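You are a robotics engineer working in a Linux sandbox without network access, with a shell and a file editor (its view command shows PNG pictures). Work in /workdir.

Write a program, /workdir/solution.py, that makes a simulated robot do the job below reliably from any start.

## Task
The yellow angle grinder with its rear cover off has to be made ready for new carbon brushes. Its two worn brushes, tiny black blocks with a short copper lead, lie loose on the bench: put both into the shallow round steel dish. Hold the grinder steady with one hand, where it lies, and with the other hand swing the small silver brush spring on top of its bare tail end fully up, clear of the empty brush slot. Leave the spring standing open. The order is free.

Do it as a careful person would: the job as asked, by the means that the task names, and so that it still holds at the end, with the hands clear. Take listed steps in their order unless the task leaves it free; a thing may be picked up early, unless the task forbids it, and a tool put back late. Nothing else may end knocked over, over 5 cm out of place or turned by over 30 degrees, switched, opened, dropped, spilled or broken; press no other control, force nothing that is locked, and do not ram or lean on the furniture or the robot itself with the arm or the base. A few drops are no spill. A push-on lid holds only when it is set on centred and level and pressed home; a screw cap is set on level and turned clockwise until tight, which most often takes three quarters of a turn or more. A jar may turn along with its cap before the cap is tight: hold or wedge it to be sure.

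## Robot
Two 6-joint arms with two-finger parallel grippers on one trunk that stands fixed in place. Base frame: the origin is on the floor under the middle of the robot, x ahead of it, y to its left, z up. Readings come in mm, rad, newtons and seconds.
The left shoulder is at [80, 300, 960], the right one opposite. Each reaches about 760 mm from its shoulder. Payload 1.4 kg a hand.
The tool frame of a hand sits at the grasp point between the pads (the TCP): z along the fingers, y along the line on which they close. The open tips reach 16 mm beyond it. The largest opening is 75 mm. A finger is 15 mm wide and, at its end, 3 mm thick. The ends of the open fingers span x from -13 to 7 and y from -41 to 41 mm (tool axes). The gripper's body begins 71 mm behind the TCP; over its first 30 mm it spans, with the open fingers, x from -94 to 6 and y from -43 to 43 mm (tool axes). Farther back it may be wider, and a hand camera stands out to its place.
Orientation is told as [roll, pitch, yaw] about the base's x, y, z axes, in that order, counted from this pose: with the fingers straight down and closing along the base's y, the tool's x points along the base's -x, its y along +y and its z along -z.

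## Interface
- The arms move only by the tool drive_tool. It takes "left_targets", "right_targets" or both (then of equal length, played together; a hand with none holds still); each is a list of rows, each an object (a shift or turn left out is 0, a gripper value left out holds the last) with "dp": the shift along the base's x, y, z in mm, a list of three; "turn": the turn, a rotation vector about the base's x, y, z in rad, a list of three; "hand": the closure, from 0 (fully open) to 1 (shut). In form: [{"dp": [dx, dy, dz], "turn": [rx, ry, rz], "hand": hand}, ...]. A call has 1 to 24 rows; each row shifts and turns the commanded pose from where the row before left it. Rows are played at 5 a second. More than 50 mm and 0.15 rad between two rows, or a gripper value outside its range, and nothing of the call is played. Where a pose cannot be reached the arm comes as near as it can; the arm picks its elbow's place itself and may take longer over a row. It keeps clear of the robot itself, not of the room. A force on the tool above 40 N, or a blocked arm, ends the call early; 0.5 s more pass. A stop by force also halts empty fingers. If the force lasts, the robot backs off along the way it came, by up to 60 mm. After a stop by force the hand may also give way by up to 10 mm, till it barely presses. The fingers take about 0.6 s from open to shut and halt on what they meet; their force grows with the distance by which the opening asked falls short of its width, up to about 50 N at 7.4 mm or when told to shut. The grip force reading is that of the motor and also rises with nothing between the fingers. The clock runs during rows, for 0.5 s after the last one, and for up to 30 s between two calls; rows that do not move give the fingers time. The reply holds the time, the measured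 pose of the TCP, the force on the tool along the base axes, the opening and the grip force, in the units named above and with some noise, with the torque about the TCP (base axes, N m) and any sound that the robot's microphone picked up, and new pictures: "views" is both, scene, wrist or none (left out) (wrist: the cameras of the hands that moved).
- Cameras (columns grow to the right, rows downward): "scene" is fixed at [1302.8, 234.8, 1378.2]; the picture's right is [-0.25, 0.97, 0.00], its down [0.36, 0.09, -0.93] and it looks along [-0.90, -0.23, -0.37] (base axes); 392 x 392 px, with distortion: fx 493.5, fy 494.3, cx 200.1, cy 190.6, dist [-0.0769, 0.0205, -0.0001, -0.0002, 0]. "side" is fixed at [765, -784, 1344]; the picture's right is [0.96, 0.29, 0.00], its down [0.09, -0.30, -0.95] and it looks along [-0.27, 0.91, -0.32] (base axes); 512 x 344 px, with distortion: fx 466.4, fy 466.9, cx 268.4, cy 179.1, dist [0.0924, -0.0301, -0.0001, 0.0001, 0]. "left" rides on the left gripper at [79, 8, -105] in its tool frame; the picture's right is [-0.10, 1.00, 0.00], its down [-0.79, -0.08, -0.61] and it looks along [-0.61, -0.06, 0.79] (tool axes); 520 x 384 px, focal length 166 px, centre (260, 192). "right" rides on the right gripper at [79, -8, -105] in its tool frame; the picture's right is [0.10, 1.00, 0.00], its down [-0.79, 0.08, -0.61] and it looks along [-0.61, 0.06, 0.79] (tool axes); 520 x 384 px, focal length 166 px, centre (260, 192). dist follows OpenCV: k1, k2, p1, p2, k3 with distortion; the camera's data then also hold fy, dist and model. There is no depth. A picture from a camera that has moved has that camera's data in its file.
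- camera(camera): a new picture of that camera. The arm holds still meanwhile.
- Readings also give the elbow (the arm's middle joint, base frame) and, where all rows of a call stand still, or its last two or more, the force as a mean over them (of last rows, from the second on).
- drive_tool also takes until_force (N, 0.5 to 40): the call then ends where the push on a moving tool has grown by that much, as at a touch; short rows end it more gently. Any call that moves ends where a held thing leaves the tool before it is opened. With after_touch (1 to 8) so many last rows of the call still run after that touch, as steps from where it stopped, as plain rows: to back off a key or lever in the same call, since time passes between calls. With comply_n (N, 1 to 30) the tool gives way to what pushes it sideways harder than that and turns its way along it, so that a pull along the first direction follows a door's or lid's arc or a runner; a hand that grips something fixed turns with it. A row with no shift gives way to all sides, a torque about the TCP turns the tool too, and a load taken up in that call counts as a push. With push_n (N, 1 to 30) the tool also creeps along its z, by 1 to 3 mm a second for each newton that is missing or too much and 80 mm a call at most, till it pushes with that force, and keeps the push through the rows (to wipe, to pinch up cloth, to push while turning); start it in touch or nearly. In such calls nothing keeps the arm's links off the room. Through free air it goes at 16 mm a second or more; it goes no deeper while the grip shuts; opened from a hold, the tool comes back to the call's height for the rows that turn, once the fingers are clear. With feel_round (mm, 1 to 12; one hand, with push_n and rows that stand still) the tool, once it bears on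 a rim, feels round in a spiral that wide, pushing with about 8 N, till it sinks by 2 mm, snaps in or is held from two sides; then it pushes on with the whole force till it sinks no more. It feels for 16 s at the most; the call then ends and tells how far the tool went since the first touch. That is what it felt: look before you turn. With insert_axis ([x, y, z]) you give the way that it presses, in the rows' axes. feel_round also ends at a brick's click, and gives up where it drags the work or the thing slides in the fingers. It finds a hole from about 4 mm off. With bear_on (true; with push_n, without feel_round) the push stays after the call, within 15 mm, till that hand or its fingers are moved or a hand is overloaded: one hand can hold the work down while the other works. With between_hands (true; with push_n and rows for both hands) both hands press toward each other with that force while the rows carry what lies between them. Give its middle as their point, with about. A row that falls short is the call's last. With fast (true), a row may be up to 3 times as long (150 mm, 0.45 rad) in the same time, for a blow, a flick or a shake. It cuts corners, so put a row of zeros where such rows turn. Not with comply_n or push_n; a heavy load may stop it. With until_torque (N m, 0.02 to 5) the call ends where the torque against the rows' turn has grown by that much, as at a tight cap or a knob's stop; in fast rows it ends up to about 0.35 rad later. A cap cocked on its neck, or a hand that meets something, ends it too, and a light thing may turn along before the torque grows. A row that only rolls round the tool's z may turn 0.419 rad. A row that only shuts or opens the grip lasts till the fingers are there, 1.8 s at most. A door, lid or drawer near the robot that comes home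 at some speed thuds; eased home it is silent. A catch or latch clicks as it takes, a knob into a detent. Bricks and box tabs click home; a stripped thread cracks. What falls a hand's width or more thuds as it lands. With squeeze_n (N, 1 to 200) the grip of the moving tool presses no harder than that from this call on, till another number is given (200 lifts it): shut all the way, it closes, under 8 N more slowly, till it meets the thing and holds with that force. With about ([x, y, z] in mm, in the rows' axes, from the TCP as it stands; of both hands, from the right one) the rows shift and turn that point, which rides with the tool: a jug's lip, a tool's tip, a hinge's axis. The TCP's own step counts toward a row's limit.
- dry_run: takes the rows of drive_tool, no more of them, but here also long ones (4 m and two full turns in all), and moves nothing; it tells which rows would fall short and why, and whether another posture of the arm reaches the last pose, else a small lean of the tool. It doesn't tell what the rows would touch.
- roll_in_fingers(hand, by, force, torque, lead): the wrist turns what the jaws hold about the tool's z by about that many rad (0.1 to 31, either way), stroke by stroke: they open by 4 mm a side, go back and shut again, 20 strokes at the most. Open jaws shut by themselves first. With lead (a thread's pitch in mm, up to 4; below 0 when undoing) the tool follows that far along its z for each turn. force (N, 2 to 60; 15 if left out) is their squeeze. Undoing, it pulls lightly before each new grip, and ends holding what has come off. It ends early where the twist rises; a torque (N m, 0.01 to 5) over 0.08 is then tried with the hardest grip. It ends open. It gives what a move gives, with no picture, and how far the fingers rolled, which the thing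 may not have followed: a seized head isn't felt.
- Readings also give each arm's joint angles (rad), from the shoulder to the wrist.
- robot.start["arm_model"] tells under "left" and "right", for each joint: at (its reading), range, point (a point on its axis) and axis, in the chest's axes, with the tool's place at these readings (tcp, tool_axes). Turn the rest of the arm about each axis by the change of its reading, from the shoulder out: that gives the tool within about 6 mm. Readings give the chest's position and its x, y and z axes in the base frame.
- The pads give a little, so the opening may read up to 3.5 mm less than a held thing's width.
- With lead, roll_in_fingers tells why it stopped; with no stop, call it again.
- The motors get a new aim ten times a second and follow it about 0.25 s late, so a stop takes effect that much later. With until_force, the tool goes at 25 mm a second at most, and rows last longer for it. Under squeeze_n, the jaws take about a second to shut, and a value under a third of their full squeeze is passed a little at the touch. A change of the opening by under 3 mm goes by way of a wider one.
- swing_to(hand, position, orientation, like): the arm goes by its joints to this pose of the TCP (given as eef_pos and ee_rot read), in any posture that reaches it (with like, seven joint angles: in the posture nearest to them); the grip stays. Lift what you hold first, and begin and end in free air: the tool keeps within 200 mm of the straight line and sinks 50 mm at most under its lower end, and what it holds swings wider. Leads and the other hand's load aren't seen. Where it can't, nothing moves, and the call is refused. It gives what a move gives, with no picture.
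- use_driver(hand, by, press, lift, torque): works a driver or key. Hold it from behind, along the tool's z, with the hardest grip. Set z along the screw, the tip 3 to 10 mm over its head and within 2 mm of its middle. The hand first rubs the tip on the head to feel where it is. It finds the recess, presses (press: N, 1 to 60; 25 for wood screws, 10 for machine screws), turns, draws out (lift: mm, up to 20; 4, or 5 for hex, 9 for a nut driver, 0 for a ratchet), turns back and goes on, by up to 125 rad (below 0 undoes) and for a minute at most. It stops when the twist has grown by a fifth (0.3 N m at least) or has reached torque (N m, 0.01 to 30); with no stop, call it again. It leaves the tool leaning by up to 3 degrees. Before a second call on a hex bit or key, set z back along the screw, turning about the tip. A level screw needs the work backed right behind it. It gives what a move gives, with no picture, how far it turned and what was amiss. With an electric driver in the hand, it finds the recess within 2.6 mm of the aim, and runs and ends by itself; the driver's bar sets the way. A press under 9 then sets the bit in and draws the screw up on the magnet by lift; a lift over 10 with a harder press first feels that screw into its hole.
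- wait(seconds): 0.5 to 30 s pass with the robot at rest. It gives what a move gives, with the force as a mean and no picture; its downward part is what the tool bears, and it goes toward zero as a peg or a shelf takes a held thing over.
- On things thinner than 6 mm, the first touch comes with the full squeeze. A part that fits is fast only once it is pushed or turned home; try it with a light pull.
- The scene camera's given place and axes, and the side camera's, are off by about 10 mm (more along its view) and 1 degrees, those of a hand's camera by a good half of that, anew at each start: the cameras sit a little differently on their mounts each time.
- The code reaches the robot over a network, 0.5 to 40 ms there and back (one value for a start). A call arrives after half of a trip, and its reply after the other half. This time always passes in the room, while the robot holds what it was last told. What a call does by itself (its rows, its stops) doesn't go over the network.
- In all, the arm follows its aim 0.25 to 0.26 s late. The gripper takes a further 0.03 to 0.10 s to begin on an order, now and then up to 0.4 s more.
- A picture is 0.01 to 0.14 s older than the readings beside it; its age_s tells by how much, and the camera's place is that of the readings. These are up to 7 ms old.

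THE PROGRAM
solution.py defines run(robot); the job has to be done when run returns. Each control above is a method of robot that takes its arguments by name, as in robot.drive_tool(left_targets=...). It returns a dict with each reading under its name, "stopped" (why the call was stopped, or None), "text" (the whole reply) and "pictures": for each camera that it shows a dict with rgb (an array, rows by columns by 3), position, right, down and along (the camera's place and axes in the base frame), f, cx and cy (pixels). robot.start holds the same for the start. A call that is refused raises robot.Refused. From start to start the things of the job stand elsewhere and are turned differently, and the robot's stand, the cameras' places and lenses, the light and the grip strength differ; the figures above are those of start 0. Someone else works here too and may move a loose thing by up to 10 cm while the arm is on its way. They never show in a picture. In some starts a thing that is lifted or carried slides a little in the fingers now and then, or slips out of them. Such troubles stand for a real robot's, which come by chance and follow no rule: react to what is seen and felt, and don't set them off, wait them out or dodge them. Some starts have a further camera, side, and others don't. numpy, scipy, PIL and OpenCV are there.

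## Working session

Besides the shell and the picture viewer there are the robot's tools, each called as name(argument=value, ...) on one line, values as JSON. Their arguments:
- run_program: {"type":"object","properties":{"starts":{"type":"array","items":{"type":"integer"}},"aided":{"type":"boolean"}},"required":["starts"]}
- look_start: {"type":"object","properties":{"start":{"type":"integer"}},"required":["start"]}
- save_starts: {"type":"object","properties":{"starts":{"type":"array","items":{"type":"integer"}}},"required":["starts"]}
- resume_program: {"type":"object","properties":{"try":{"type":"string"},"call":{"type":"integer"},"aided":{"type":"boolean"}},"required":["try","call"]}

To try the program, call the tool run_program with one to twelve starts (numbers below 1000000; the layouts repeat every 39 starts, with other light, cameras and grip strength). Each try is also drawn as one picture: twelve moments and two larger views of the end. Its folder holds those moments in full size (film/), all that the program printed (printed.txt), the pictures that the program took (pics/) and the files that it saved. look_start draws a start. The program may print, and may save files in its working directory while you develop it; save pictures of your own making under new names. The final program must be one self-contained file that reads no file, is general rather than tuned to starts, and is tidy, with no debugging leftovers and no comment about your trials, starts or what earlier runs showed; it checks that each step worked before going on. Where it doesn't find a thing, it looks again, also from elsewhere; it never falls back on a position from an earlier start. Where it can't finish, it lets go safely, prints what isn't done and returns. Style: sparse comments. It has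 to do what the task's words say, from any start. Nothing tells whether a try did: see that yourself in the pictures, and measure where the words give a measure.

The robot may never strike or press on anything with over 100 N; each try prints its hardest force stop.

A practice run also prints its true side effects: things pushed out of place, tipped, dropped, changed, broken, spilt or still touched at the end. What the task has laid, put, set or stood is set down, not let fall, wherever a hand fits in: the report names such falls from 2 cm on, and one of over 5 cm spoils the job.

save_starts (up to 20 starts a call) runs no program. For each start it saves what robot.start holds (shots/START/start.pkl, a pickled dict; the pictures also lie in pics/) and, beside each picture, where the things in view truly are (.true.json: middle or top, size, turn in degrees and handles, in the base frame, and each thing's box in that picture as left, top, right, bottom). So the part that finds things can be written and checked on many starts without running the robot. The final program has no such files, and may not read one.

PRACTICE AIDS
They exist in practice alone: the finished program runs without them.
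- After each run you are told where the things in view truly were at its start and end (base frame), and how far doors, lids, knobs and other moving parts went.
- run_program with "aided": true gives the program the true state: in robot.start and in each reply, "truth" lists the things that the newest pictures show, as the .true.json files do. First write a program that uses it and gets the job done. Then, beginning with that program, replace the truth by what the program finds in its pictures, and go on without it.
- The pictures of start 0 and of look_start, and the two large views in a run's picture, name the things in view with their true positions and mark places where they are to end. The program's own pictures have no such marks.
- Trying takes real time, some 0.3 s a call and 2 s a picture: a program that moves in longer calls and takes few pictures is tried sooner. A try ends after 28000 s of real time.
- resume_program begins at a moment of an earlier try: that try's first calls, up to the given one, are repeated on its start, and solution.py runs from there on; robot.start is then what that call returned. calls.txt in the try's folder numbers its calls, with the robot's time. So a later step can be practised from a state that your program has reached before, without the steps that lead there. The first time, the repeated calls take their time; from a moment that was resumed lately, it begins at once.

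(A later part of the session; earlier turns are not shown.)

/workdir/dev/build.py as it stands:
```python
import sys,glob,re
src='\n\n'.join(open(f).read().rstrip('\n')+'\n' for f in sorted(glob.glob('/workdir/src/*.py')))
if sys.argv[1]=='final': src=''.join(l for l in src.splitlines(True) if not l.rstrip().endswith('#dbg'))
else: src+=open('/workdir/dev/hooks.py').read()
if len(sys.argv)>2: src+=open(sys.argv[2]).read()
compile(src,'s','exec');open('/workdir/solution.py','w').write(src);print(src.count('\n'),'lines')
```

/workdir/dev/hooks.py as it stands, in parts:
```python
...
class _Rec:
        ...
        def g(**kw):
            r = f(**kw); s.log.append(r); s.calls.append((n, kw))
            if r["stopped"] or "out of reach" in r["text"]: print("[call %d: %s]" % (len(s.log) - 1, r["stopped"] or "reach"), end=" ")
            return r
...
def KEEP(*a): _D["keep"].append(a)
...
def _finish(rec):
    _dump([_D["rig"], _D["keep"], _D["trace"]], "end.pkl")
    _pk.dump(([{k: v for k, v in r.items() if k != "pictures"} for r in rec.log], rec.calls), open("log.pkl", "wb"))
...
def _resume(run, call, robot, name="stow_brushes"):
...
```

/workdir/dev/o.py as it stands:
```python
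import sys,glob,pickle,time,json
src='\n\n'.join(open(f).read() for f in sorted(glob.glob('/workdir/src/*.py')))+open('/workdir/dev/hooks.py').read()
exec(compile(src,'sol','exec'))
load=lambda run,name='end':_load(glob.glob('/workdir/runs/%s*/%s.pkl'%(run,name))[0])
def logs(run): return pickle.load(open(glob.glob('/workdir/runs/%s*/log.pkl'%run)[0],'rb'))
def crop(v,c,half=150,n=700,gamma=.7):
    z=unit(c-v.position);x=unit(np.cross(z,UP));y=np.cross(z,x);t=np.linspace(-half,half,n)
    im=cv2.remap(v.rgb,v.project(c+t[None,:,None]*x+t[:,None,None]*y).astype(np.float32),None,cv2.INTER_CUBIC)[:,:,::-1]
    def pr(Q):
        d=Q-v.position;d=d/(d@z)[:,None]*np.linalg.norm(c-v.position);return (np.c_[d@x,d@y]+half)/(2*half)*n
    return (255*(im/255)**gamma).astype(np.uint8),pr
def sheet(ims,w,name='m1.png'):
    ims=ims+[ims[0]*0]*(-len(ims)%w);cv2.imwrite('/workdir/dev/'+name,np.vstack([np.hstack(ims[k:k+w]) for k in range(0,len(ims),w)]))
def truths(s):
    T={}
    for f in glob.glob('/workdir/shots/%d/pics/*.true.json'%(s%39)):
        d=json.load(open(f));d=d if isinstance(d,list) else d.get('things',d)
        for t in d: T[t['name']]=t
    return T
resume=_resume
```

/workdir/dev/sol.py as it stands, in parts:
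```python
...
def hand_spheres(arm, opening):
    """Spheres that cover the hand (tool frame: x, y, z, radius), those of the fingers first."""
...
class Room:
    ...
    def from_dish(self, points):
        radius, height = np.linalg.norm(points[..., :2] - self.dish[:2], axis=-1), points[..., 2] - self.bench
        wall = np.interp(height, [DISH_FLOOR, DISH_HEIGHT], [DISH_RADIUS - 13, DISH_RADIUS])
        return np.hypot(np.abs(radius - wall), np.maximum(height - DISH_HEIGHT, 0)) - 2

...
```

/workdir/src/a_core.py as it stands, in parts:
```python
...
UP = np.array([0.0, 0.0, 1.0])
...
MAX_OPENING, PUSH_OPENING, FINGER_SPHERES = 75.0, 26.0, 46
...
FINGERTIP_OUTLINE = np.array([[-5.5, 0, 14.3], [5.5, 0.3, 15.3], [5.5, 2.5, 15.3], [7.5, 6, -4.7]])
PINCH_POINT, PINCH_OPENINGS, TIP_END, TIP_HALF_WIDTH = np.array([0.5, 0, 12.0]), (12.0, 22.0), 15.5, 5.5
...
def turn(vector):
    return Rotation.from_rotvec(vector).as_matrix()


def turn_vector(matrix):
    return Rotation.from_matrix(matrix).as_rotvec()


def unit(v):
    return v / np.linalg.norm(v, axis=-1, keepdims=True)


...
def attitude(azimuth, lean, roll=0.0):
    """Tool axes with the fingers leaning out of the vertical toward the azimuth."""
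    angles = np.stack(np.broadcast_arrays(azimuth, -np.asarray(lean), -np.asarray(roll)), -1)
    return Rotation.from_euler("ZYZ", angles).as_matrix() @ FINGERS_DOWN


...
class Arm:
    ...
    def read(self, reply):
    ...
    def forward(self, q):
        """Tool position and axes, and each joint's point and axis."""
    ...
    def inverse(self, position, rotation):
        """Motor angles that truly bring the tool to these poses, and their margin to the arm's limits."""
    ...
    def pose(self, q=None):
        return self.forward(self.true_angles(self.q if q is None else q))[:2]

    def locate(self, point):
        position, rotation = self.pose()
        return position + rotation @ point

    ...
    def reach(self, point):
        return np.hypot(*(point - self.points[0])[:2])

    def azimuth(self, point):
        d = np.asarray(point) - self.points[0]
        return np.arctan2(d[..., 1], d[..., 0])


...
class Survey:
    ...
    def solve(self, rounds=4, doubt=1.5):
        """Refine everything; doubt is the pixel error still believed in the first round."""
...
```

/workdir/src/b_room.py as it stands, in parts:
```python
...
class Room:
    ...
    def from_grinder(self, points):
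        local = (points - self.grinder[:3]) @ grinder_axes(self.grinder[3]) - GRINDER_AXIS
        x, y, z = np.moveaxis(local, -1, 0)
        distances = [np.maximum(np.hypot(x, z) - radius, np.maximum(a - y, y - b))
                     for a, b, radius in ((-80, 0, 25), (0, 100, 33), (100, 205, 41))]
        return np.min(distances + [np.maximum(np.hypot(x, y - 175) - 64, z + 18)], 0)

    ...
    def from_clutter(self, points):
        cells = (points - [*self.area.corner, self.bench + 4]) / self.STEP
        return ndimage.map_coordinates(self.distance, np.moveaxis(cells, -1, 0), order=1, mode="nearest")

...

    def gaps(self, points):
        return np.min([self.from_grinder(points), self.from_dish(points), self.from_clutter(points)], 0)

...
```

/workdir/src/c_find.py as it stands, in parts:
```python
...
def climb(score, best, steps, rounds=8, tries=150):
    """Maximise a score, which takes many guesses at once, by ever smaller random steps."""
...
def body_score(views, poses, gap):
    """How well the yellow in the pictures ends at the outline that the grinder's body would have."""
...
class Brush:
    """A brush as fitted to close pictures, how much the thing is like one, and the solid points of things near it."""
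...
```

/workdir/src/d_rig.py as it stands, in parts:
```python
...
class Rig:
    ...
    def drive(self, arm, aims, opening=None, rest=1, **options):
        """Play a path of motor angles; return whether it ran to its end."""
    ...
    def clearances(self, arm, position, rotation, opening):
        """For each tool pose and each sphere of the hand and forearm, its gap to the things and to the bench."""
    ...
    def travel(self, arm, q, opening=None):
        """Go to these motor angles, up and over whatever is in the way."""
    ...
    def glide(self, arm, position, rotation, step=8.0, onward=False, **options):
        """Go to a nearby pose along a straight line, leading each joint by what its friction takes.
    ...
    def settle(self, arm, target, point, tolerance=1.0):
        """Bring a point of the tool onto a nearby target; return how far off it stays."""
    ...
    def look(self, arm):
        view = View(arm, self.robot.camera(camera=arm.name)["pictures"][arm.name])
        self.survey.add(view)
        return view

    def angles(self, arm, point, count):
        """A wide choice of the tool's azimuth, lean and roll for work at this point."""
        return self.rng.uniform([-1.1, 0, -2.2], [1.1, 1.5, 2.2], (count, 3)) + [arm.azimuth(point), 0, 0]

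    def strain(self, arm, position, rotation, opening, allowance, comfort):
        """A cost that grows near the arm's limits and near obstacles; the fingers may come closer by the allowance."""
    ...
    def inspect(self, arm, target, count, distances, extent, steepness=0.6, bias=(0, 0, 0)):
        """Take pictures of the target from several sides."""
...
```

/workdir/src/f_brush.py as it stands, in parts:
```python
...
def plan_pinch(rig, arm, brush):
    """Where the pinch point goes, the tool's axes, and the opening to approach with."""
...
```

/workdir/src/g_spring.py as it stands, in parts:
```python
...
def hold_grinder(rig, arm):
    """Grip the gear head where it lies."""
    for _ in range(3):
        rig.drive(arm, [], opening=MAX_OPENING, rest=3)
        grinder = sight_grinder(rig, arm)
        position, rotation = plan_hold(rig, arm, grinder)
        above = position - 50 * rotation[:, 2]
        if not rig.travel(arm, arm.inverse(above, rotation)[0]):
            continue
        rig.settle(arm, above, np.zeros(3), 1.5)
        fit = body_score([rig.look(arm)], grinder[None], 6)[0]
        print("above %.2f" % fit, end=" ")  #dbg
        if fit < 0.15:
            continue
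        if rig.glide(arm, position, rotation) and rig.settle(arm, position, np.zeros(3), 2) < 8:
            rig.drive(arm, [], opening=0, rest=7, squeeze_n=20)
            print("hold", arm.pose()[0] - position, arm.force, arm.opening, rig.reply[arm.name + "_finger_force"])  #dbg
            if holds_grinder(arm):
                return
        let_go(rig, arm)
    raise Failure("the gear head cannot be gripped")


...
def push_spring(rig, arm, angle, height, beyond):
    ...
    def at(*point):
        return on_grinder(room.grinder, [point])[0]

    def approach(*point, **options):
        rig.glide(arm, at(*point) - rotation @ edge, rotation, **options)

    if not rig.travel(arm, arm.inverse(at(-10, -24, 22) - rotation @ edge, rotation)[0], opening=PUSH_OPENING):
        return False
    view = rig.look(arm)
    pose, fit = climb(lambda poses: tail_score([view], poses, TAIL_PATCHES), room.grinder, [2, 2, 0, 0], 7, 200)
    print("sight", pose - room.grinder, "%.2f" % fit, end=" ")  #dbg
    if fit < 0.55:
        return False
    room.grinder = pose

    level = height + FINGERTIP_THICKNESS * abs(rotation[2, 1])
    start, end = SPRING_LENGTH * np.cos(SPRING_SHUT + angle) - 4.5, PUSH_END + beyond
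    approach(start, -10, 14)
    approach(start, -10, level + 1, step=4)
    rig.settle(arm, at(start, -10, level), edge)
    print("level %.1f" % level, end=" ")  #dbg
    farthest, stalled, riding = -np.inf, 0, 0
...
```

View /workdir/dev/m1.png

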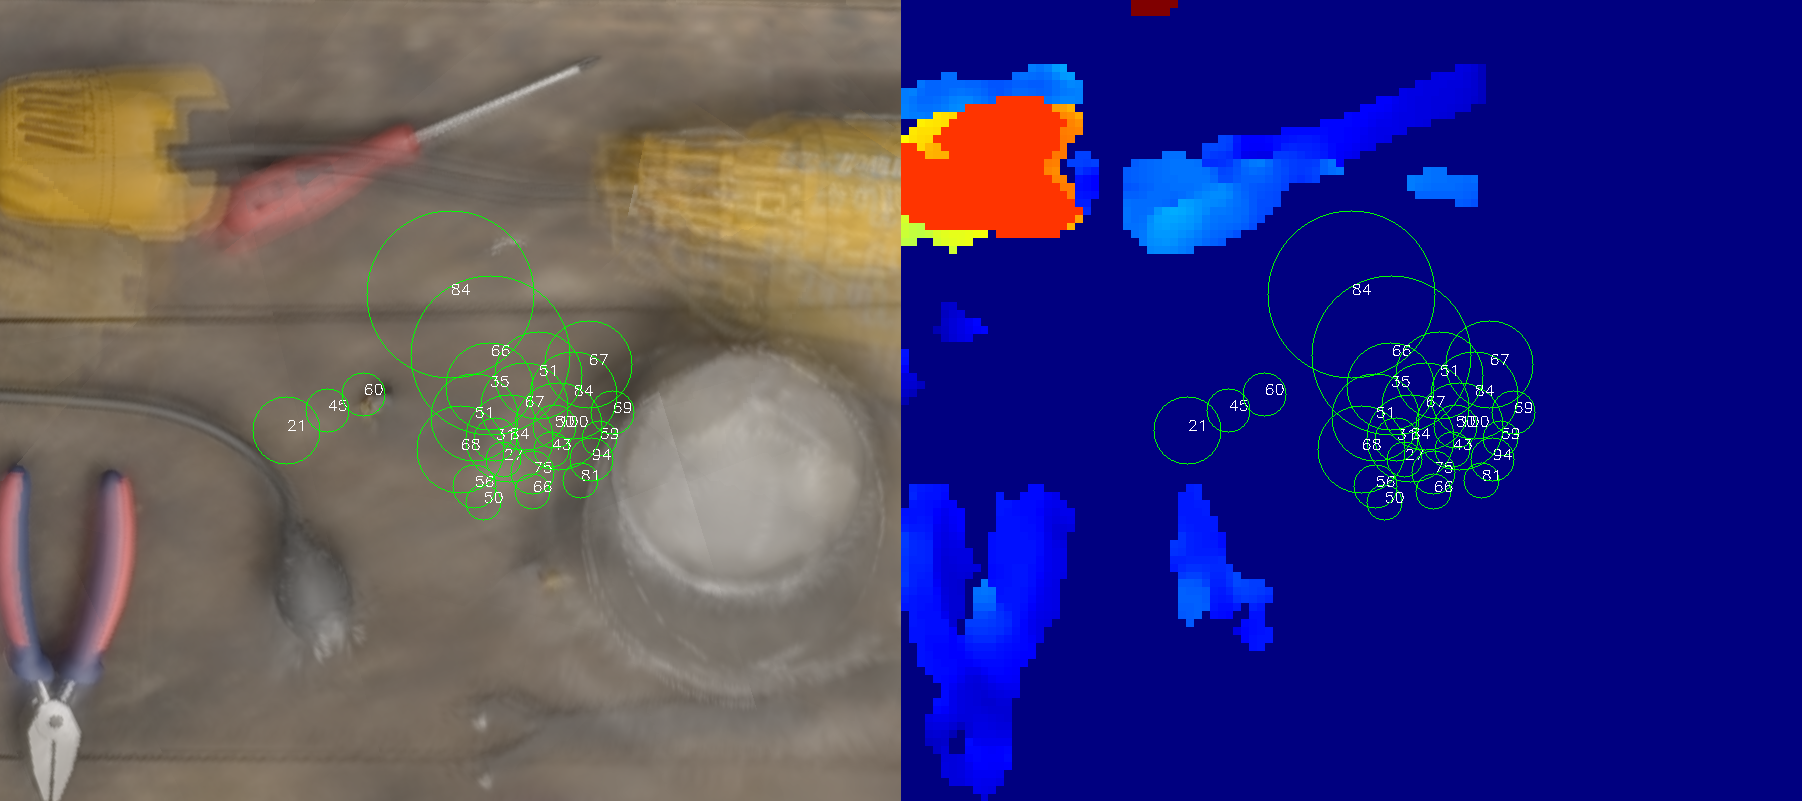

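```bash
cd /workdir/dev; cat > t103.py <<'E'
from o import *
np.set_printoptions(precision=2)
run,a,b=sys.argv[1],int(sys.argv[2]),int(sys.argv[3])
rig=load(run)[0];arm=rig.right
log,calls=logs(run)
arm.read(log[0]); P,R=arm.forward(arm.q)[:2]
for c in range(1,b):
    r=log[c];n,kw=calls[c]
    if n!='drive_tool': continue
    q0=arm.q.copy();arm.read(r)
    for row in kw.get('right_targets',[]): P,R=P+row['dp'],turn(row.get('turn',[0,0,0]))@R
    if 'right_targets' in kw and (r['stopped'] or 'out of reach' in r['text']): P,R=arm.forward(arm.q)[:2]
    if c<a: continue
    aim=arm.q.copy()
    for _ in range(8):
        p,rr,pts,ax=arm.forward(aim)
        J=np.vstack([np.cross(ax,p-pts).T,ax.T*300]); aim=aim+np.linalg.solve(J.T@J+np.eye(6),J.T@np.r_[P-p,300*turn_vector(R@rr.T)])
    print(c,len(kw.get('right_targets',[])),'q',np.degrees(arm.q),'lead',np.degrees(aim-arm.q),'F',arm.force,'M',r['right_moment'],arm.opening)
print(np.degrees(arm.limits.T))
E
python t103.py 051_start233 100 113;python t103.py 051_start233 52 64
```

```text
100 3 q [ 19.87  43.78  62.81   6.84  75.53 -52.76] lead [-0.07  1.32 -0.87  0.35 -0.37  0.25] F [1.5 0.4 1. ] M [-0.02, 0.01, 0.06] 13.9
101 6 q [ 19.84  47.49  62.36   7.18  75.15 -52.49] lead [-0.04  1.04 -0.42  0.01  0.02 -0.01] F [-3.3 -1.1 -0.1] M [-0.05, -0.01, -0.03] 13.9
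103 11 q [ 19.93  52.47  57.54   7.41  75.57 -52.18] lead [ 0.05  1.35 -1.47  1.    0.26  0.21] F [-7.9 -2.3 -0.4] M [0.01, -0.05, 0.02] 13.9
104 9 q [ 20.26  58.19  48.64  10.64  75.72 -52.07] lead [ 0.24  1.2  -1.03  0.81  0.42  0.2 ] F [-8.1 -3.5 -0.8] M [0.02, -0.04, 0.03] 13.9
105 2 q [ 20.6   58.29  48.38  10.86  75.99 -52.03] lead [ 0.12  1.09 -0.75  0.75  0.1   0.16] F [-1.3 -0.8  0.9] M [-0.01, -0.07, 0.03] 13.9
107 6 q [ 20.71  61.61  42.71  12.51  76.44 -52.03] lead [ 0.31  1.77 -1.27  1.31 -0.22  0.23] F [-10.1  -4.5  -0.1] M [0.08, -0.06, 0.09] 13.9
108 3 q [ 20.72  61.86  42.68  11.71  76.55 -51.83] lead [ 0.48  1.62 -0.29  1.25 -0.38  0.04] F [4.6 0.4 2. ] M [0.04, 0.18, 0.09] 13.8
109 3 q [ 20.72  61.89  42.96  11.04  76.55 -51.85] lead [ 0.66  1.62  0.1   2.15 -0.43  0.06] F [5.  0.7 2.3] M [0.03, 0.13, 0.06] 13.6
110 2 q [ 20.74  61.84  43.17  10.97  76.61 -51.78] lead [ 0.83  1.66  0.12  2.89 -0.54 -0.01] F [-11.8  -6.3   0.6] M [0.11, 0.04, -0.01] 13.6
111 2 q [ 20.79  61.84  43.1   11.02  76.73 -51.79] lead [ 0.96  1.65  0.37  3.45 -0.7  -0.  ] F [-0.2 -2.   2. ] M [0.13, 0.05, 0.08] 13.6
112 10 q [ 20.35  55.18  48.84  13.71  75.58 -52.09] lead [-0.08 -0.87  0.07  0.44 -0.23 -0.38] F [6.3 2.7 0.9] M [0.01, -0.03, -0.04] 13.8
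[[-148.  -88.    2.  -88.    2. -118.]
 [ 173.  118.  175.   88.  178.  118.]]
53 6 q [  15.55   27.4    70.46   29.64   49.38 -112.54] lead [-0.03 -0.85  0.37 -0.37 -0.08 -0.11] F [ 0.1 -0.1 -0.3] M [0.04, -0.07, -0.04] 74.6
54 24 q [17.69 31.   56.22 44.73 99.14 50.03] lead [ 0.17  0.78 -0.76  0.49  0.26  0.28] F [ 0.4 -0.9  0.7] M [-0.04, 0.04, 0.11] 14.2
55 4 q [ 18.05  31.97  53.18  47.7  107.4   77.13] lead [ 0.2   0.68 -0.29  0.18  0.35  0.34] F [-5.1 -2.6 -3.3] M [0.0, -0.08, 0.09] 14.2
56 11 q [ 18.18  41.82  53.28  47.73 107.89  77.48] lead [ 0.06  1.15 -0.38  0.16 -0.14 -0.02] F [-0.4 -0.3  1.6] M [-0.03, 0.04, 0.02] 14.2
58 11 q [ 17.59  44.66  52.88  45.51 107.03  76.7 ] lead [-0.22  1.13 -0.58 -0.02 -0.21 -0.34] F [3.3 1.9 1.9] M [-0.02, 0.08, -0.07] 14.2
59 2 q [ 17.35  45.18  52.9   45.33 107.03  76.5 ] lead [-0.2   0.66  0.13 -0.32 -0.18 -0.15] F [-5.7 -0.9 -1.4] M [0.02, 0.0, -0.04] 14.2
60 8 q [ 16.72  47.62  50.84  44.43 106.82  76.01] lead [-0.2   0.78 -0.33  0.06 -0.11 -0.18] F [-4.6 -1.1 -1.1] M [-0.02, -0.02, -0.02] 14.2
61 2 q [ 16.72  47.77  50.79  44.67 106.8   75.98] lead [-0.21  0.65  0.19 -0.13 -0.1  -0.14] F [-6.1 -0.9 -1.1] M [0.06, -0.06, -0.03] 14.2
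63 7 q [ 16.31  49.51  49.5   44.11 106.73  75.77] lead [-0.18  0.95 -0.54 -0.25 -0.17 -0.12] F [-5.1 -0.1 -0.5] M [-0.02, 0.07, -0.07] 14.2
[[-148.  -88.    2.  -88.    2. -118.]
 [ 173.  118.  175.   88.  178.  118.]]
```

```bash
cd /workdir/dev; cat > t104.py <<'E'
from o import *
rig,keep,_=load('051_start233')
arm=rig.right
views,place=keep[1][:2]
b=Brush(views,place,rig.room.bench)
vs=rig.survey.views;i=[k for k,v in enumerate(vs) if v is views[-1]][0]
ims=[]
for v in vs[i+1:i+3]:
    c=(b.terminal+v.tool_position+v.tool_rotation@PINCH_POINT)/2
    im,pr=crop(v,c,35,800,.5)
    for p in pr(b.points): cv2.circle(im,tuple(p.astype(int)),2,(0,255,0),-1)
    for side in(-1,1):
        o=(FINGERTIP_OUTLINE+[0,v.opening/2,0])*[1,side,1]
        cv2.polylines(im,[pr(v.tool_position+o@v.tool_rotation.T).astype(np.int32)],False,(0,0,255),1)
    ims.append(im);print(np.degrees(v.play),v.support)
sheet(ims,2)
print(arm.calibration[12:15],np.degrees(arm.calibration[:12]),np.degrees(arm.calibration[15:]))
r0=load('051_start233','map_room').right
print(r0.calibration[12:15],np.degrees(r0.calibration[:12]),np.degrees(r0.calibration[15:]))
E
python t104.py
```

```text
[0.55 bulk 0.05 copper 0.30 block 1.00] [ 0.  -0.   0.  -0.   0.1 -0. ] 225
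[-0.   0.  -0.   0.  -0.  -0.1] 186
[ 1.3 -0.5 -5. ] [-0.6  1.2 -0.5  1.1  2.  -6.7  0.   0.1 -0.3  0.9  0.3 -0. ] [0.1 0.4 0.1]
[ 1.6 -0.4 -4.6] [-0.3  1.3 -0.4  0.8  2.2 -6.7  0.  -0.   0.3 -0.  -0.4 -0. ] [-0.1  0.3  0.2]
```

View /workdir/dev/m1.png

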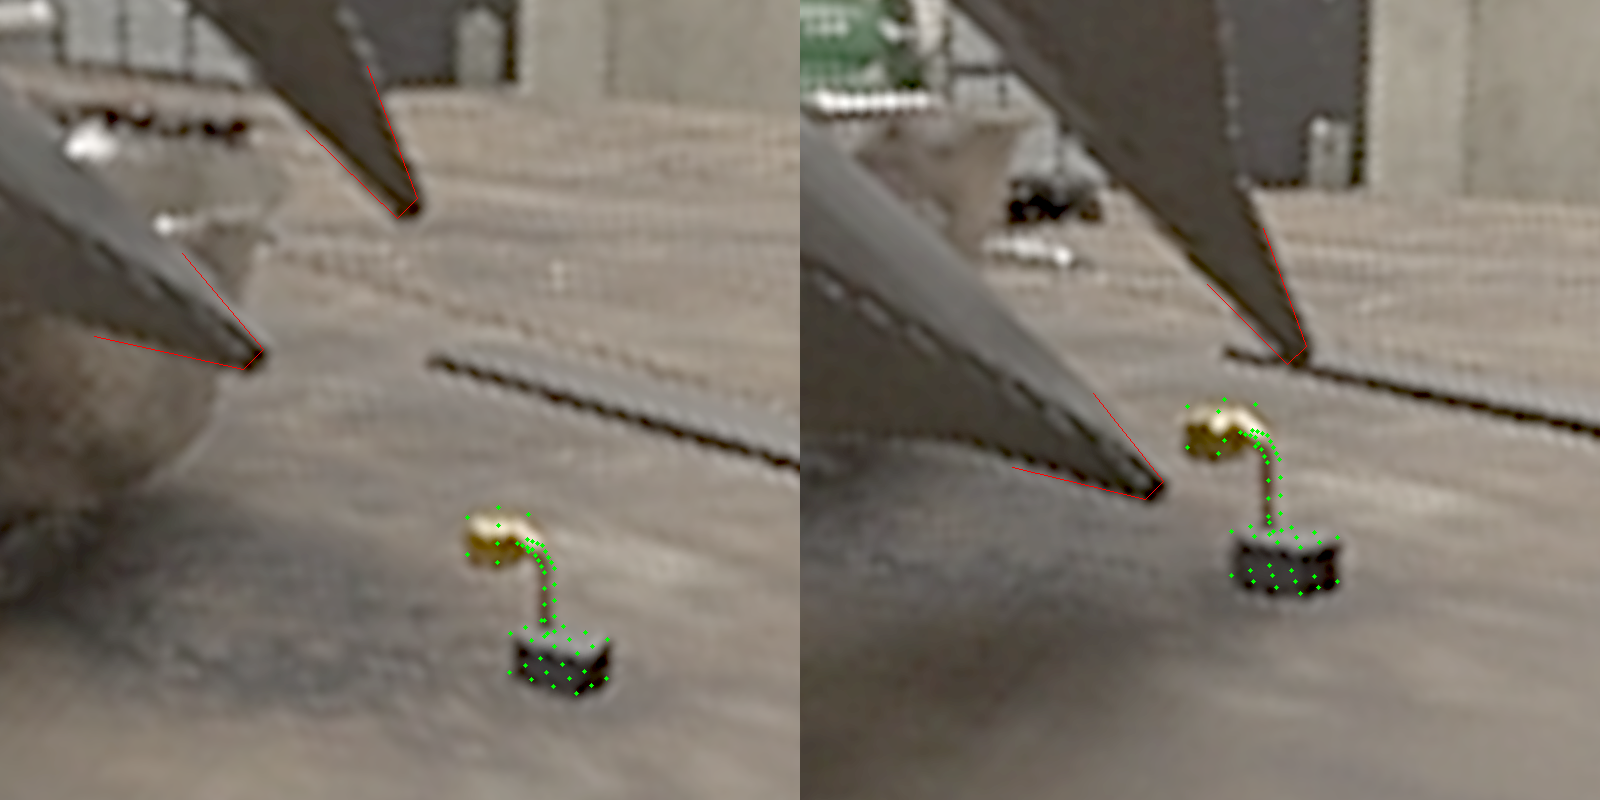

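```bash
cd /workdir/dev; cat > t105.py <<'E'
from o import *
rig,keep,_=load('051_start233')
arm=rig.right;room=rig.room
log,calls=logs('051_start233')
print(room.dish)
room.dish=np.array([676.,42,954])
for c in range(1,112):
    if 'right_joint angles' in log[c]:
        arm.read(log[c])
        if c<100: continue
        P,R=arm.pose();h=hand_spheres(arm,arm.opening);C=P+h[:,:3]@R.T;g=room.from_dish(C)-h[:,3]
        print(c,g.min().round(1),g.argmin(),h[g.argmin()],C[g.argmin()])
E
python t105.py
```

```text
[676.   40.  956.1]
100 49.7 0 [-5.   8.9 13.   2. ] [694.5 -65.7 994.6]
101 29.8 4 [-7.5  9.4  7.   2.5] [690.2 -65.1 958.3]
103 17.3 22 [-35.7  13.2 -27.    6.3] [670.6 -53.9 967.2]
104 8.1 22 [-35.7  13.2 -27.    6.3] [684.9 -47.2 959.1]
105 5.1 22 [-35.7  13.2 -27.    6.3] [683.8 -44.  959.1]
107 2.6 22 [-35.7  13.2 -27.    6.3] [692.5 -40.6 958. ]
108 2.5 22 [-35.7  13.2 -27.    6.3] [694.2 -40.1 957.8]
109 2.3 22 [-35.7  13.1 -27.    6.3] [694.9 -39.9 957.4]
110 2.0 22 [-35.7  13.1 -27.    6.3] [694.6 -39.9 956.7]
111 1.7 22 [-35.7  13.1 -27.    6.3] [694.6 -39.5 957. ]
```

```bash
cd /workdir; cat dev/x_drag.py; cat dev/t96.py; grep -n "allowance\|\.gaps(\|clearances(" src/*.py | cut -c1-170; cat runs/045_start170/printed.txt | cut -c1-200 | head -40
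```

```text
def evolve(rng, cost, plans, steps):
    """The cheapest plan, bred from these over some generations, and its cost."""
    for k in range(9):
        costs = cost(plans)
        best = plans[np.argsort(costs)[:max(80 - 10 * k, 10)]]
        plans = np.vstack([best, best[np.arange(1200) % len(best)] + rng.normal(size=(1200, len(steps))) * steps * 0.75 ** k])
    return best[:1], costs.min()


def plan_drag(rig, arm, brush):
    middle = np.r_[(brush.grips[1] + brush.points.mean(0))[:2] / 2, brush.floor + 3]

    def unpack(plans):
        rotation, opening = attitude(*plans[:, :3].T), plans[:, 4].clip(0, MAX_OPENING)
        point = np.c_[0 * opening, -np.sign(rotation[:, 2, 1]) * (opening / 2 + FINGERTIP_THICKNESS), 0 * opening + TIP_END]
        tip = middle + plans[:, 3:4] * unit(rotation[:, :, 2] * [1, 1, 0])
        return tip - np.einsum("nij,nj->ni", rotation, point), rotation, point, opening

    def cost(plans):
        position, rotation, point, opening = unpack(plans)
        strain = np.zeros(len(plans))
        for w in (0, 25, 50, 75):
            k = np.abs(opening - w) <= 12.5
            if k.any(): strain[k] = rig.strain(arm, position[k], rotation[k], w, 18, 16)
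        return (strain + ((plans[:, 3] - 14) / 14) ** 2 + rotation[:, 2, 0] ** 2 + 0.3 * (plans[:, 1] - 0.9) ** 2
                + (np.maximum(plans[:, 1] - 1.25, 0) / 0.08) ** 2 + 0.02 * opening / 75)

    plans = np.c_[rig.angles(arm, middle, 6000), rig.rng.uniform([0, 0], [14, 75], (6000, 2))]
    best, least = evolve(rig.rng, cost, plans, np.array([0.12, 0.08, 0.15, 2, 10]))
    position, rotation, point, opening = (part[0] for part in unpack(best))
    print("drag cost %.2f reach %.0f" % (least, arm.reach(middle)), (best[0] - [arm.azimuth(middle), 0, 0, 0, 0]).round(2).tolist(), "bend %.2f" % arm.inverse(position, rotation)[0][2],
          "gap %.1f" % np.minimum(*rig.clearances(arm, position, rotation, opening))[FINGER_SPHERES:].min(), "finger %.1f" % rig.clearances(arm, position, rotation, opening)[1][:FINGER_SPHERES].min())
    return position, rotation, point, opening


def drag_brush(rig, arm, brush, press=8):
    position, rotation, point, opening = plan_drag(rig, arm, brush)
    tip = position + rotation @ point
    inward = -heading(arm.azimuth(tip))
    def say(t): print(t, len(rig.robot.log) - 1, arm.locate(point) - tip, arm.force, np.degrees(arm.aim - arm.q))
    rig.travel(arm, arm.inverse(position + 25 * UP + 25 * inward, rotation)[0], opening=opening); say('above')
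    q = arm.aim; p, r = arm.forward(q)[:2]; like = np.array(rig.reply[arm.name + "_joint angles"])
    rep = rig.robot.swing_to(hand=arm.name, position=p.tolist(), orientation=Rotation.from_matrix(r @ FINGERS_DOWN).as_euler("xyz").tolist(), like=like.tolist())
    print(rep['time_s'] - rig.reply['time_s'], np.degrees(arm.q - q)); arm.read(rep); print(np.degrees(arm.q - q), rep['text'][-200:]); say('swung')
    rig.glide(arm, position + 20 * UP, rotation, step=2); say('near')
    rig.glide(arm, position - press * UP, rotation, step=2); say('down')
    KEEP(rig.look(arm))
    for k in (1, 2, 3):
        rig.glide(arm, position - press * UP + 20 * k * inward, rotation, step=2); say('drag')
        KEEP(rig.look(arm))
    rig.glide(arm, position + 30 * UP + 60 * inward, rotation); say('up')
    return tip + 60 * inward


def run(robot):
    rec = _Rec(robot)
    rig = _resume('034_start138', 171, rec); arm = rig.right
    place = np.array([785, -107, 923.])
    try:
        for k in range(3):
            views = rig.inspect(arm, place, 3, (80, 260), 30)
            brush = Brush(views, place, rig.room.bench)
            print("close %.2f" % brush.likeness, brush.terminal, brush.terminal - place, np.degrees(brush.pose[3:]).round())
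            if brush.likeness < 0.2 or k == 2: break
            drag_brush(rig, arm, brush)
            place = brush.terminal - 55 * heading(arm.azimuth(place))
    finally:
        _finish(rec)
exec(open('/workdir/dev/o.py').read())
for run in sys.argv[1:]:
    rig,keep,trace=load(run);n=0
    for k in keep:
        if len(k)==4 and k[2]>0.22 and n<2:
            n+=1
            b=Brush(k[0],k[1],rig.room.bench);t,R,o=plan_pinch(rig,rig.right,b)
            print('   along %.2f'%abs(heading(b.pose[3])@R[:,1]),"wu"[b.form[1][2] > 3],np.degrees(b.pose[3:]).round())
src/b_room.py:100:        return self.gaps(target + unit(eyes - target)[:, None] * np.c_[np.arange(24, 110, 6)]).min(1) > 3
src/d_rig.py:64:    def clearances(self, arm, position, rotation, opening):
src/d_rig.py:75:        gaps = self.room.gaps(centres)
src/d_rig.py:82:        return np.minimum(*self.clearances(arm, position, rotation, opening)).min(-1)
src/d_rig.py:146:    def strain(self, arm, position, rotation, opening, allowance, comfort):
src/d_rig.py:147:        """A cost that grows near the arm's limits and near obstacles; the fingers may come closer by the allowance."""
src/d_rig.py:150:        things, bench = self.clearances(arm, position[k], rotation[k], opening)
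src/d_rig.py:151:        things[:, :FINGER_SPHERES] += allowance
src/f_brush.py:65:          "gap %.1f" % np.minimum(*rig.clearances(arm, position, rotation, 15))[FINGER_SPHERES:].min(), (brush.terminal - target) @ rotation, "others", 
src/f_brush.py:129:          "gap %.1f" % rig.clearances(arm, position[k], rotation[k], RELEASE_OPENING)[0].min(), target[k] - room.dish+[0,0,room.dish[2]-room.bench])  #
src/f_brush.py:197:            score *= 1 if room.gaps(np.r_[terminal[:2], room.bench + 12][None])[0] > 4 else 0.6
src/g_spring.py:10:    gaps = np.minimum(*rig.clearances(arm, position, rotation, MAX_OPENING))[:, FINGER_SPHERES:].min(1)
src/g_spring.py:79:        gaps = np.minimum(*rig.clearances(arm, position, rotation, PUSH_OPENING))[:, FINGER_SPHERES:].min(1)
leads 9 pinches 8 shut 6.1 0.3 0.1 0.0 0.0 0.2 0.1 0.2 releases 1 hold 59.0 pushes 39 watch 7 79 80
Not done: the brushes are not both in the dish (a brush is out of reac
```

```bash
cd /workdir; for d in runs/03[5-9]* runs/04[0-2]*; do echo "== $d"; cut -c1-220 $d/printed.txt | head -24; done 2>/dev/null | head -120; df -h /workdir | tail -1; du -sh runs
```

```text
== runs/035_start143
[  7.34  61.40  13.48  64.65  88.37  14.62]
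== runs/036_start143
[  7.36  42.85  56.39  33.37  88.07  14.94]
== runs/037_start138
[0.49 bulk 0.10 copper 0.18 block 0.88] close 0.49 [793.1 -94.  920.9] [ 8.1 13.  -2.1] [244.  30.   0.]
drag cost 1.62 reach 768 [-0.21, 1.28, 1.64, 2.11, 69.49] bend 0.48 gap 12.6 finger -5.2
[call 15: stopped in row 23 (right hand): the force on the tool passed its limit at 40 N (the readings are from after the stop); the commanded pose is now the measured one] above 15 [-13.7 -17.9  75.6] [-30.1  -9.4  -8.3
near 16 [ 1.6 -1.3 45. ] [-8.3 -2.8 -0.2]
down 17 [ 2.2 -1.2 11.7] [10.   3.7  0.9]
drag 19 [-16.6  -6.   14.4] [ 9.2  2.6 -1.5]
drag 21 [-35.3 -11.3  16.8] [ 7.6  3.3 -0.4]
drag 23 [-55.  -17.   17.6] [ 7.6  2.  -1.1]
up 25 [-55.9 -17.6  52.2] [ 0.5  0.7 -1.8]
[call 34: stopped in row 3 (right hand): the force on the tool passed its limit at 40 N (the readings are from after the stop); the commanded pose is now the measured one] [0.05 bulk 0.00 copper 0.02 block 0.30] close 0.
== runs/038_start138
[0.47 bulk 0.02 copper 0.20 block 0.71] close 0.47 [793.  -94.5 919.9] [ 8.  12.5 -3.1] [198.   0. -90.]
drag cost 1.44 reach 768 [-0.22, 1.27, 1.64, 3.18, 57.53] bend 0.49 gap 11.7 finger -0.5
above 16 [-24.4  -7.1  35.1] [-5.3 -2.   0.1] [ 0.   0.9 -0.1 -0.1  0.1  0.4]
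0.7999999999999545 [-0.  -0.9  0.1  0.1 -0.1 -0.4]
[-0.  -0.9  0.1  0.1 -0.1 -0.4] _joint angles: [0.318, 1.054, 0.0, 0.874, -0.155, 1.784, 1.635]
right_elbow: [297.1, -224.0, 1089.5]
chest position: [-0.2, -0.0, 960.1]
chest axes: [[1.0, 0.0, 0.0], [0.0, 1.0, 0.0], [0.0, 0.0, 1.0]]
swung 17 [-24.4  -7.1  35. ] [-5.7 -1.7  0.3] [ 0.   0.9 -0.1 -0.1  0.1  0.4]
near 17 [-24.4  -7.1  35. ] [-5.7 -1.7  0.3] [ 0.   0.9 -0.1 -0.1  0.1  0.4]
down 19 [2.5 0.2 4.7] [-9.4 -2.9  2.2] [0.2 0.8 0.9 0.4 0.2 0.1]
drag 21 [-15.   -4.9   6.3] [ 9.2  2.9 -0.4] [ 0.1 -0.5  0.9  0.9  0.2 -0.3]
drag 23 [-33.5  -9.8   5.7] [ 6.   2.  -0.4] [ 0.1 -0.7  1.2  0.8  0.2 -0.1]
drag 25 [-53.  -15.1   6. ] [ 6.7  2.6 -1. ] [ 0.1 -0.5  1.   0.7  0.1  0.2]
up 27 [-58.6 -16.2  26.7] [-1.7 -0.4 -2.6] [ 0.1 -0.7 -0.6  0.2  0.1  0.1]
[0.05 bulk 0.00 copper 0.03 block 0.15] close 0.00 [ 766.6 -103.1  931.8] [26.8  5.5 11.9] [274.   0.   0.]
== runs/039_start143
[  7.36  42.85  56.39  33.37  88.07  14.94]
== runs/040_start143
[  7.36  42.85  56.39  33.37  88.07  14.94]
== runs/041_start143

 748 [ -0.6  64.1  35.4  15.2 103.6 106.5]
12 [[-0.8 -1.0 -1.7 -1.9 -1.8 -2.1 -2.9 -2.8]
 [ 3.4  0.7 -0.1 -0.5 -0.9 -1.6 -1.0 -1.4]
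 [ 7.8  8.6  8.1  8.2  8.4  8.0  8.8  8.8]]
6 [[-3.0 -2.7 -3.2 -3.5 -3.1 -3.2 -3.8 -3.4]
 [ 0.9 -0.5 -1.4 -2.1 -2.9 -2.1 -2.9 -2.7]
 [ 9.1  9.5  6.8  5.6  9.0  6.6 11.2 10.7]]

 690 [  2.3  66.1  13.5  51.2  88.4 -59.1]
12 [[-24.5 -25.2 -24.9 -25.6 -25.5 -26.3 -25.7 -26.2]
 [ -6.9  -6.2  -6.3  -5.5  -6.1  -5.9  -5.7  -6.6]
 [ -4.9  -7.9  -7.1  -4.6  -7.3  -3.9  -5.2  -8.3]]
6 [[-26.3 -25.6 -27.6 -26.0 -26.3 -26.7 -26.1 -25.9]
 [ -1.5  -2.9  -3.9  -4.6  -5.3  -5.0  -5.6  -4.5]
 [ -6.6  -6.6 -12.0  -8.6  -9.4  -8.6  -7.8  -7.6]]

 600 [-3.1 61.4 13.5 71.8 86.0 21.6]
12 [[-29.6 -29.1 -30.0 -30.0 -31.0 -30.4 -30.2 -30.2]
 [ -2.1  -2.8  -3.4  -3.3  -3.5  -2.9  -2.7  -3.3]
 [ -9.9  -8.1 -10.1 -10.4 -12.0  -8.4  -9.1  -7.6]]
6 [[-30.8 -30.3 -29.5 -30.5 -30.1 -30.3 -30.1 -30.0]
 [  1.6   0.3  -0.9  -1.5  -2.1  -2.8  -1.9  -1.8]
 [ -9.2  -9.6  -8.6 -11.1 -11.2 -12.7 -12.2 -14.0]]
== runs/042_start143

 745 [   1.2   62.2   46.7    4.8  103.8  106.3] [-0.3  4.1 -6.7  2.6 -0.3 -0.1] 20.0
(26, 12, 0) [[-0.4 -0.6 -0.4  0.4  0.7 -1.0]
 [-0.9  0.2 -0.1 -0.5  1.2 -0.2]
 [ 0.4 -0.6 -1.1 -0.2 -0.7 -0.2]]
(26, 12, 6, 0) [[ 0.3  0.7  0.9  0.5  1.0  0.3]
 [-0.8 -0.3 -1.2 -0.9 -0.4  0.3]
 [ 0.3 -1.2  0.1 -0.7  0.0 -0.3]]
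(30, 20, 12, 8, 4, 0) [[ 0.8  0.9 -0.6  0.5 -0.1 -0.0]
 [ 0.5  0.4  1.1 -0.9 -2.1 -0.1]
 [-1.0  0.3  0.1 -0.1  0.2 -0.9]]

 660 [  4.0  49.8  53.6  24.5  88.3 -59.0] [ 0.1  3.1 -3.8  0.7  0.0  0.0] 15.0
(26, 12, 0) [[ 0.6  3.3  1.3  0.5  2.3  1.5]
 [ 1.6  2.5  3.9  0.8  3.2  1.6]
 [-0.3 -0.7 -0.6 -0.5 -0.2 -0.5]]
(26, 12, 6, 0) [[-0.0  0.2  4.1  0.8  2.9  2.5]
 [-1.8  0.0  4.5 -0.2  3.4  2.1]
 [-0.1  0.5  0.9 -0.0 -0.5 -0.8]]
(30, 20, 12, 8, 4, 0) [[ 3.0  2.4  3.4  0.5  0.8  0.0]
 [ 2.2  6.2  3.6  3.1  2.1 -0.2]
 [ 0.1 -1.0  1.4 -1.2  0.6 -0.1]]

 580 [-1.7 49.3 43.1 52.0 85.6 21.6] [ 0.1  2.1 -1.5 -0.6  0.1  0.1] 25.0
/dev/vda        252G   16G   66G  20% /
15G	runs
```

```bash
cd /workdir; python - <<'E'
import re
def sub(f,a,b):
    s=open(f).read();assert s.count(a)==1,(f,a,s.count(a));open(f,'w').write(s.replace(a,b))
sub('src/b_room.py','''    def gaps(self, points):
        return np.min([self.from_grinder(points), self.from_dish(points), self.from_clutter(points)], 0)''','''    def gaps(self, points, allowance=0):
        return np.min([self.from_grinder(points), self.from_dish(points), self.from_clutter(points) + allowance], 0)''')
sub('src/d_rig.py','''    def clearances(self, arm, position, rotation, opening):
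        """For each tool pose and each sphere of the hand and forearm, its gap to the things and to the bench."""
''','''    def clearances(self, arm, position, rotation, opening, allowance=0):
        """For each tool pose and each sphere of the hand and forearm, its gap to the things and to the bench.

        The fingers may come closer by the allowance to what the relief shows, which may be their own target.
        """
''')
sub('src/d_rig.py','''        gaps = self.room.gaps(centres)
''','''        gaps = self.room.gaps(centres, allowance * np.interp(np.arange(len(radii)), [20, FINGER_SPHERES], [1, 0]))
''')
sub('src/d_rig.py','''        """A cost that grows near the arm's limits and near obstacles; the fingers may come closer by the allowance."""''','''        """A cost that grows near the arm's limits and near obstacles."""''')
sub('src/d_rig.py','''        things, bench = self.clearances(arm, position[k], rotation[k], opening)
        things[:, :FINGER_SPHERES] += allowance
''','''        things, bench = self.clearances(arm, position[k], rotation[k], opening, allowance)
''')
E
cd dev; python - <<'E'
from o import *
rig,keep,_=load('051_start233')
print(hand_spheres(rig.right,0)[:46,2])
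rig.room.dish=np.array([680,40,954.])
for k in keep[:3]:
    b=Brush(k[0],k[1],rig.room.bench);t,R,o=plan_pinch(rig,rig.right,b)
E
cat > t106.py <<'E'
from o import *
import os
for d in sorted(glob.glob('/workdir/runs/04[345]*')+glob.glob('/workdir/runs/051*')):
    n=os.path.basename(d)
    try: rig=load(n,'held') if n!='051_start228' else load(n)[0]
    except Exception as e: continue
    vs=[v for v in rig.survey.views if v.arm is rig.left];v=vs[-1]
    g=climb(lambda p:body_score(vs[-4:-1],p,2.5),rig.room.grinder,[4,4,1,.04])[0]
    out=[]
    for sh in ([0,0],[12,0],[-12,0],[0,15],[0,-15],[40,20],[0,60],[0,-60]):
        g2=g+[*sh,0,0]
        p,f=climb(lambda p:body_score([v],p,4),g2,[5,5,0,0])
        out.append('%.2f/%.0f'%(f,np.linalg.norm(p-g2)))
    print(n,'%.2f'%body_score([v],g[None],6)[0],*out)
E
python t106.py
```

```text
[ 13.  13.  13.  13.   7.   7.   7.   7.   0.   0.   0.   0.  -8.  -8.  -8.  -8. -17. -17. -17. -17. -17. -17. -27. -27. -27. -27. -27. -27. -38. -38. -38. -38. -38. -38. -50. -50. -50. -50. -50.
 -50. -62. -62. -62. -62. -62. -62.]
[0.55 bulk 0.02 copper 0.24 block 1.00] pinch cost 0.05 lean 0.71 tilt 0.40 open 15 bend 0.87 gap 16.2 [ 1.3  0.1 -1.4] others 15
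[0.55 bulk 0.05 copper 0.30 block 1.00] pinch cost 0.05 lean 0.91 tilt 0.76 open 14 bend 0.70 gap 16.3 [-3.7  0.5 -1. ] others 15
[0.47 bulk 0.01 copper 0.18 block 1.00] pinch cost 1.25 lean 1.04 tilt -0.66 open 12 bend 0.49 gap 3.0 [ 0.2 -0.5 15.1] others 0
043_start156 0.22 0.24/2 0.24/13 0.24/11 0.24/16 0.24/14 0.03/15 0.09/8 0.11/24
043_start161 0.21 0.21/2 0.21/14 0.21/10 0.21/16 0.21/14 0.04/21 0.09/6 0.00/0
043_start162 0.29 0.30/3 0.30/10 0.30/15 0.30/16 0.30/14 0.04/13 0.13/5 0.09/5
043_start164 0.23 0.26/1 0.26/12 0.26/11 0.26/16 0.26/14 0.08/19 0.09/7 0.03/15
043_start167 0.22 0.26/2 0.26/13 0.26/11 0.26/16 0.26/14 0.09/20 0.13/19 0.02/25
043_start177 0.24 0.26/4 0.26/11 0.26/14 0.26/19 0.26/12 0.02/3 0.08/14 0.02/26
044_start172 0.22 0.23/4 0.23/11 0.23/14 0.22/14 0.23/11 0.02/5 0.10/5 0.06/10
044_start173 0.25 0.27/2 0.27/14 0.27/10 0.27/16 0.27/14 0.04/12 0.11/14 0.11/24
044_start174 0.23 0.25/2 0.25/14 0.25/11 0.25/17 0.25/14 0.02/13 0.09/2 0.03/18
044_start175 0.20 0.21/1 0.21/12 0.21/12 0.21/16 0.21/14 0.04/21 0.12/19 0.04/9
044_start176 0.19 0.22/1 0.22/12 0.22/12 0.22/16 0.22/14 0.03/16 0.10/8 0.02/16
044_start178 0.23 0.26/3 0.26/11 0.26/14 0.26/17 0.26/13 0.05/29 0.13/23 0.11/23
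044_start179 0.28 0.28/1 0.28/11 0.28/13 0.28/15 0.28/15 0.10/21 0.12/6 0.05/6
044_start180 0.25 0.26/1 0.26/11 0.26/13 0.26/15 0.26/15 0.02/11 0.10/8 0.02/25
044_start181 0.21 0.22/3 0.23/11 0.23/13 0.23/12 0.22/13 0.03/15 0.13/23 0.03/14
045_start170 0.21 0.23/2 0.23/14 0.23/10 0.23/14 0.23/17 0.02/4 0.10/10 0.00/0
045_start183 0.26 0.28/2 0.28/13 0.28/11 0.28/17 0.28/13 0.03/16 0.10/4 0.02/20
045_start184 0.25 0.27/2 0.27/13 0.27/12 0.27/17 0.27/13 0.02/7 0.13/18 0.02/27
045_start186 0.23 0.26/2 0.26/14 0.26/10 0.26/17 0.26/14 0.09/20 0.11/15 0.11/23
045_start187 0.24 0.26/2 0.26/14 0.26/10 0.26/16 0.26/15 0.03/10 0.10/13 0.02/12
045_start188 0.28 0.30/3 0.30/10 0.30/14 0.30/17 0.30/13 0.02/4 0.12/6 0.07/6
045_start191 0.25 0.25/2 0.25/14 0.25/10 0.25/15 0.25/16 0.03/6 0.09/12 0.08/20
045_start192 0.22 0.25/3 0.25/10 0.25/11 0.25/18 0.25/13 0.03/17 0.10/17 0.07/20
045_start193 0.26 0.28/1 0.28/12 0.28/13 0.28/16 0.28/14 0.03/7 0.12/5 0.06/6
051_start225 0.22 0.25/3 0.24/12 0.25/11 0.25/18 0.24/18 0.13/25 0.14/26 0.10/24
051_start226 0.23 0.25/3 0.25/13 0.25/12 0.25/18 0.25/12 0.03/15 0.09/11 0.02/14
051_start228 0.14 0.19/3 0.19/12 0.19/12 0.19/12 0.16/6 0.03/14 0.11/7 0.03/15
051_start233 0.26 0.28/2 0.28/10 0.28/15 0.28/15 0.28/16 0.11/22 0.12/5 0.06/7
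```

```bash
cd /workdir; python - <<'E'
def sub(f,a,b):
    s=open(f).read();assert s.count(a)==1,(f,a,s.count(a));open(f,'w').write(s.replace(a,b))
sub('src/g_spring.py','''    for _ in range(3):
        rig.drive(arm, [], opening=MAX_OPENING, rest=3)''','''    for attempt in range(4):
        rig.drive(arm, [], opening=MAX_OPENING, rest=3)''')
sub('src/g_spring.py','''        fit = body_score([rig.look(arm)], grinder[None], 6)[0]
        print("above %.2f" % fit, end=" ")  #dbg
        if fit < 0.15:
            continue
''','''        view = rig.look(arm)
        pose, fit = climb(lambda poses: body_score([view], poses, 4), grinder, [5, 5, 0, 0])
        print("above %.2f" % fit, pose - grinder, end=" ")  #dbg
        if fit < 0.15 - 0.04 * attempt or np.linalg.norm(pose - grinder) > 7 + attempt:
            continue
''')
E
cat > dev/x_drag.py <<'E'
def evolve(rng, cost, plans, steps):
    """The cheapest plan, bred from these over some generations, and its cost."""
    for k in range(9):
        costs = cost(plans)
        best = plans[np.argsort(costs)[:max(80 - 10 * k, 10)]]
        plans = np.vstack([best, best[np.arange(1200) % len(best)] + rng.normal(size=(1200, len(steps))) * steps * 0.75 ** k])
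    return best[:1], costs.min()


def plan_drag(rig, arm, brush):
    middle = np.r_[(brush.grips[1] + brush.points.mean(0))[:2] / 2, brush.floor + 3]

    def unpack(plans):
        rotation = attitude(*plans[:, :3].T)
        tip = middle + plans[:, 3:4] * unit(rotation[:, :, 2] * [1, 1, 0])
        return tip - TIP_END * rotation[:, :, 2], rotation

    def cost(plans):
        position, rotation = unpack(plans)
        return (rig.strain(arm, position, rotation, 0, 18, 16) + ((plans[:, 3] - 14) / 14) ** 2 + rotation[:, 2, 0] ** 2 + 0.3 * plans[:, 1] ** 2)

    plans = np.c_[rig.angles(arm, middle, 12000), rig.rng.uniform(0, 14, 12000)]
    best, least = evolve(rig.rng, cost, plans, np.array([0.12, 0.08, 0.15, 2]))
    position, rotation = (part[0] for part in unpack(best))
    print("drag cost %.2f reach %.0f" % (least, arm.reach(middle)), (best[0] - [arm.azimuth(middle), 0, 0, 0]).round(2).tolist(), "bend %.2f" % arm.inverse(position, rotation)[0][2],
          "gap %.1f" % np.minimum(*rig.clearances(arm, position, rotation, 0))[FINGER_SPHERES:].min(), "finger %.1f" % rig.clearances(arm, position, rotation, 0)[1][:FINGER_SPHERES].min())
    return position, rotation


def drag_brush(rig, arm, brush, press=7):
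    position, rotation = plan_drag(rig, arm, brush)
    point = TIP_END * UP
    tip = position + rotation @ point
    inward = -unit(rotation[:, 2] * [1, 1, 0])
    def say(t): print(t, len(rig.robot.log) - 1, arm.locate(point) - tip, arm.force, np.degrees(arm.aim - arm.q))
    rig.travel(arm, arm.inverse(position + 25 * UP + 10 * inward, rotation)[0], opening=0); say('above')
    rig.glide(arm, position + 15 * UP, rotation, step=3); say('near')
    rig.settle(arm, tip + 15 * UP, point, 2)
    KEEP(rig.look(arm), tip)
    rig.glide(arm, position - press * UP, rotation, step=2); say('down')
    KEEP(rig.look(arm), tip)
    for k in (1, 2, 3, 4):
        rig.glide(arm, position - press * UP + 20 * k * inward, rotation, step=2); say('drag')
        KEEP(rig.look(arm), tip + 20 * k * inward)
    rig.glide(arm, position + 30 * UP + 80 * inward, rotation); say('up')
    KEEP(rig.look(arm), tip + 80 * inward)
    return 80 * inward


def run(robot):
    rec = _Rec(robot)
    rig = _resume('051_start233', 113, rec); arm = rig.right
    rig.room.dish = np.array([682, 43, 954.])
    place = np.array([750, -48, 913.])
    try:
        for k in range(2):
            views = rig.inspect(arm, place, 3, (80, 260), 30)
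            brush = Brush(views, place, rig.room.bench)
            print("close %.2f" % brush.likeness, brush.terminal, brush.terminal - place, np.degrees(brush.pose[3:]).round())
            if brush.likeness < 0.2 or k == 1: break
            place = brush.terminal + drag_brush(rig, arm, brush)
    finally:
        _finish(rec)
E
python dev/build.py dev dev/x_drag.py
```

```text
1708 lines
```

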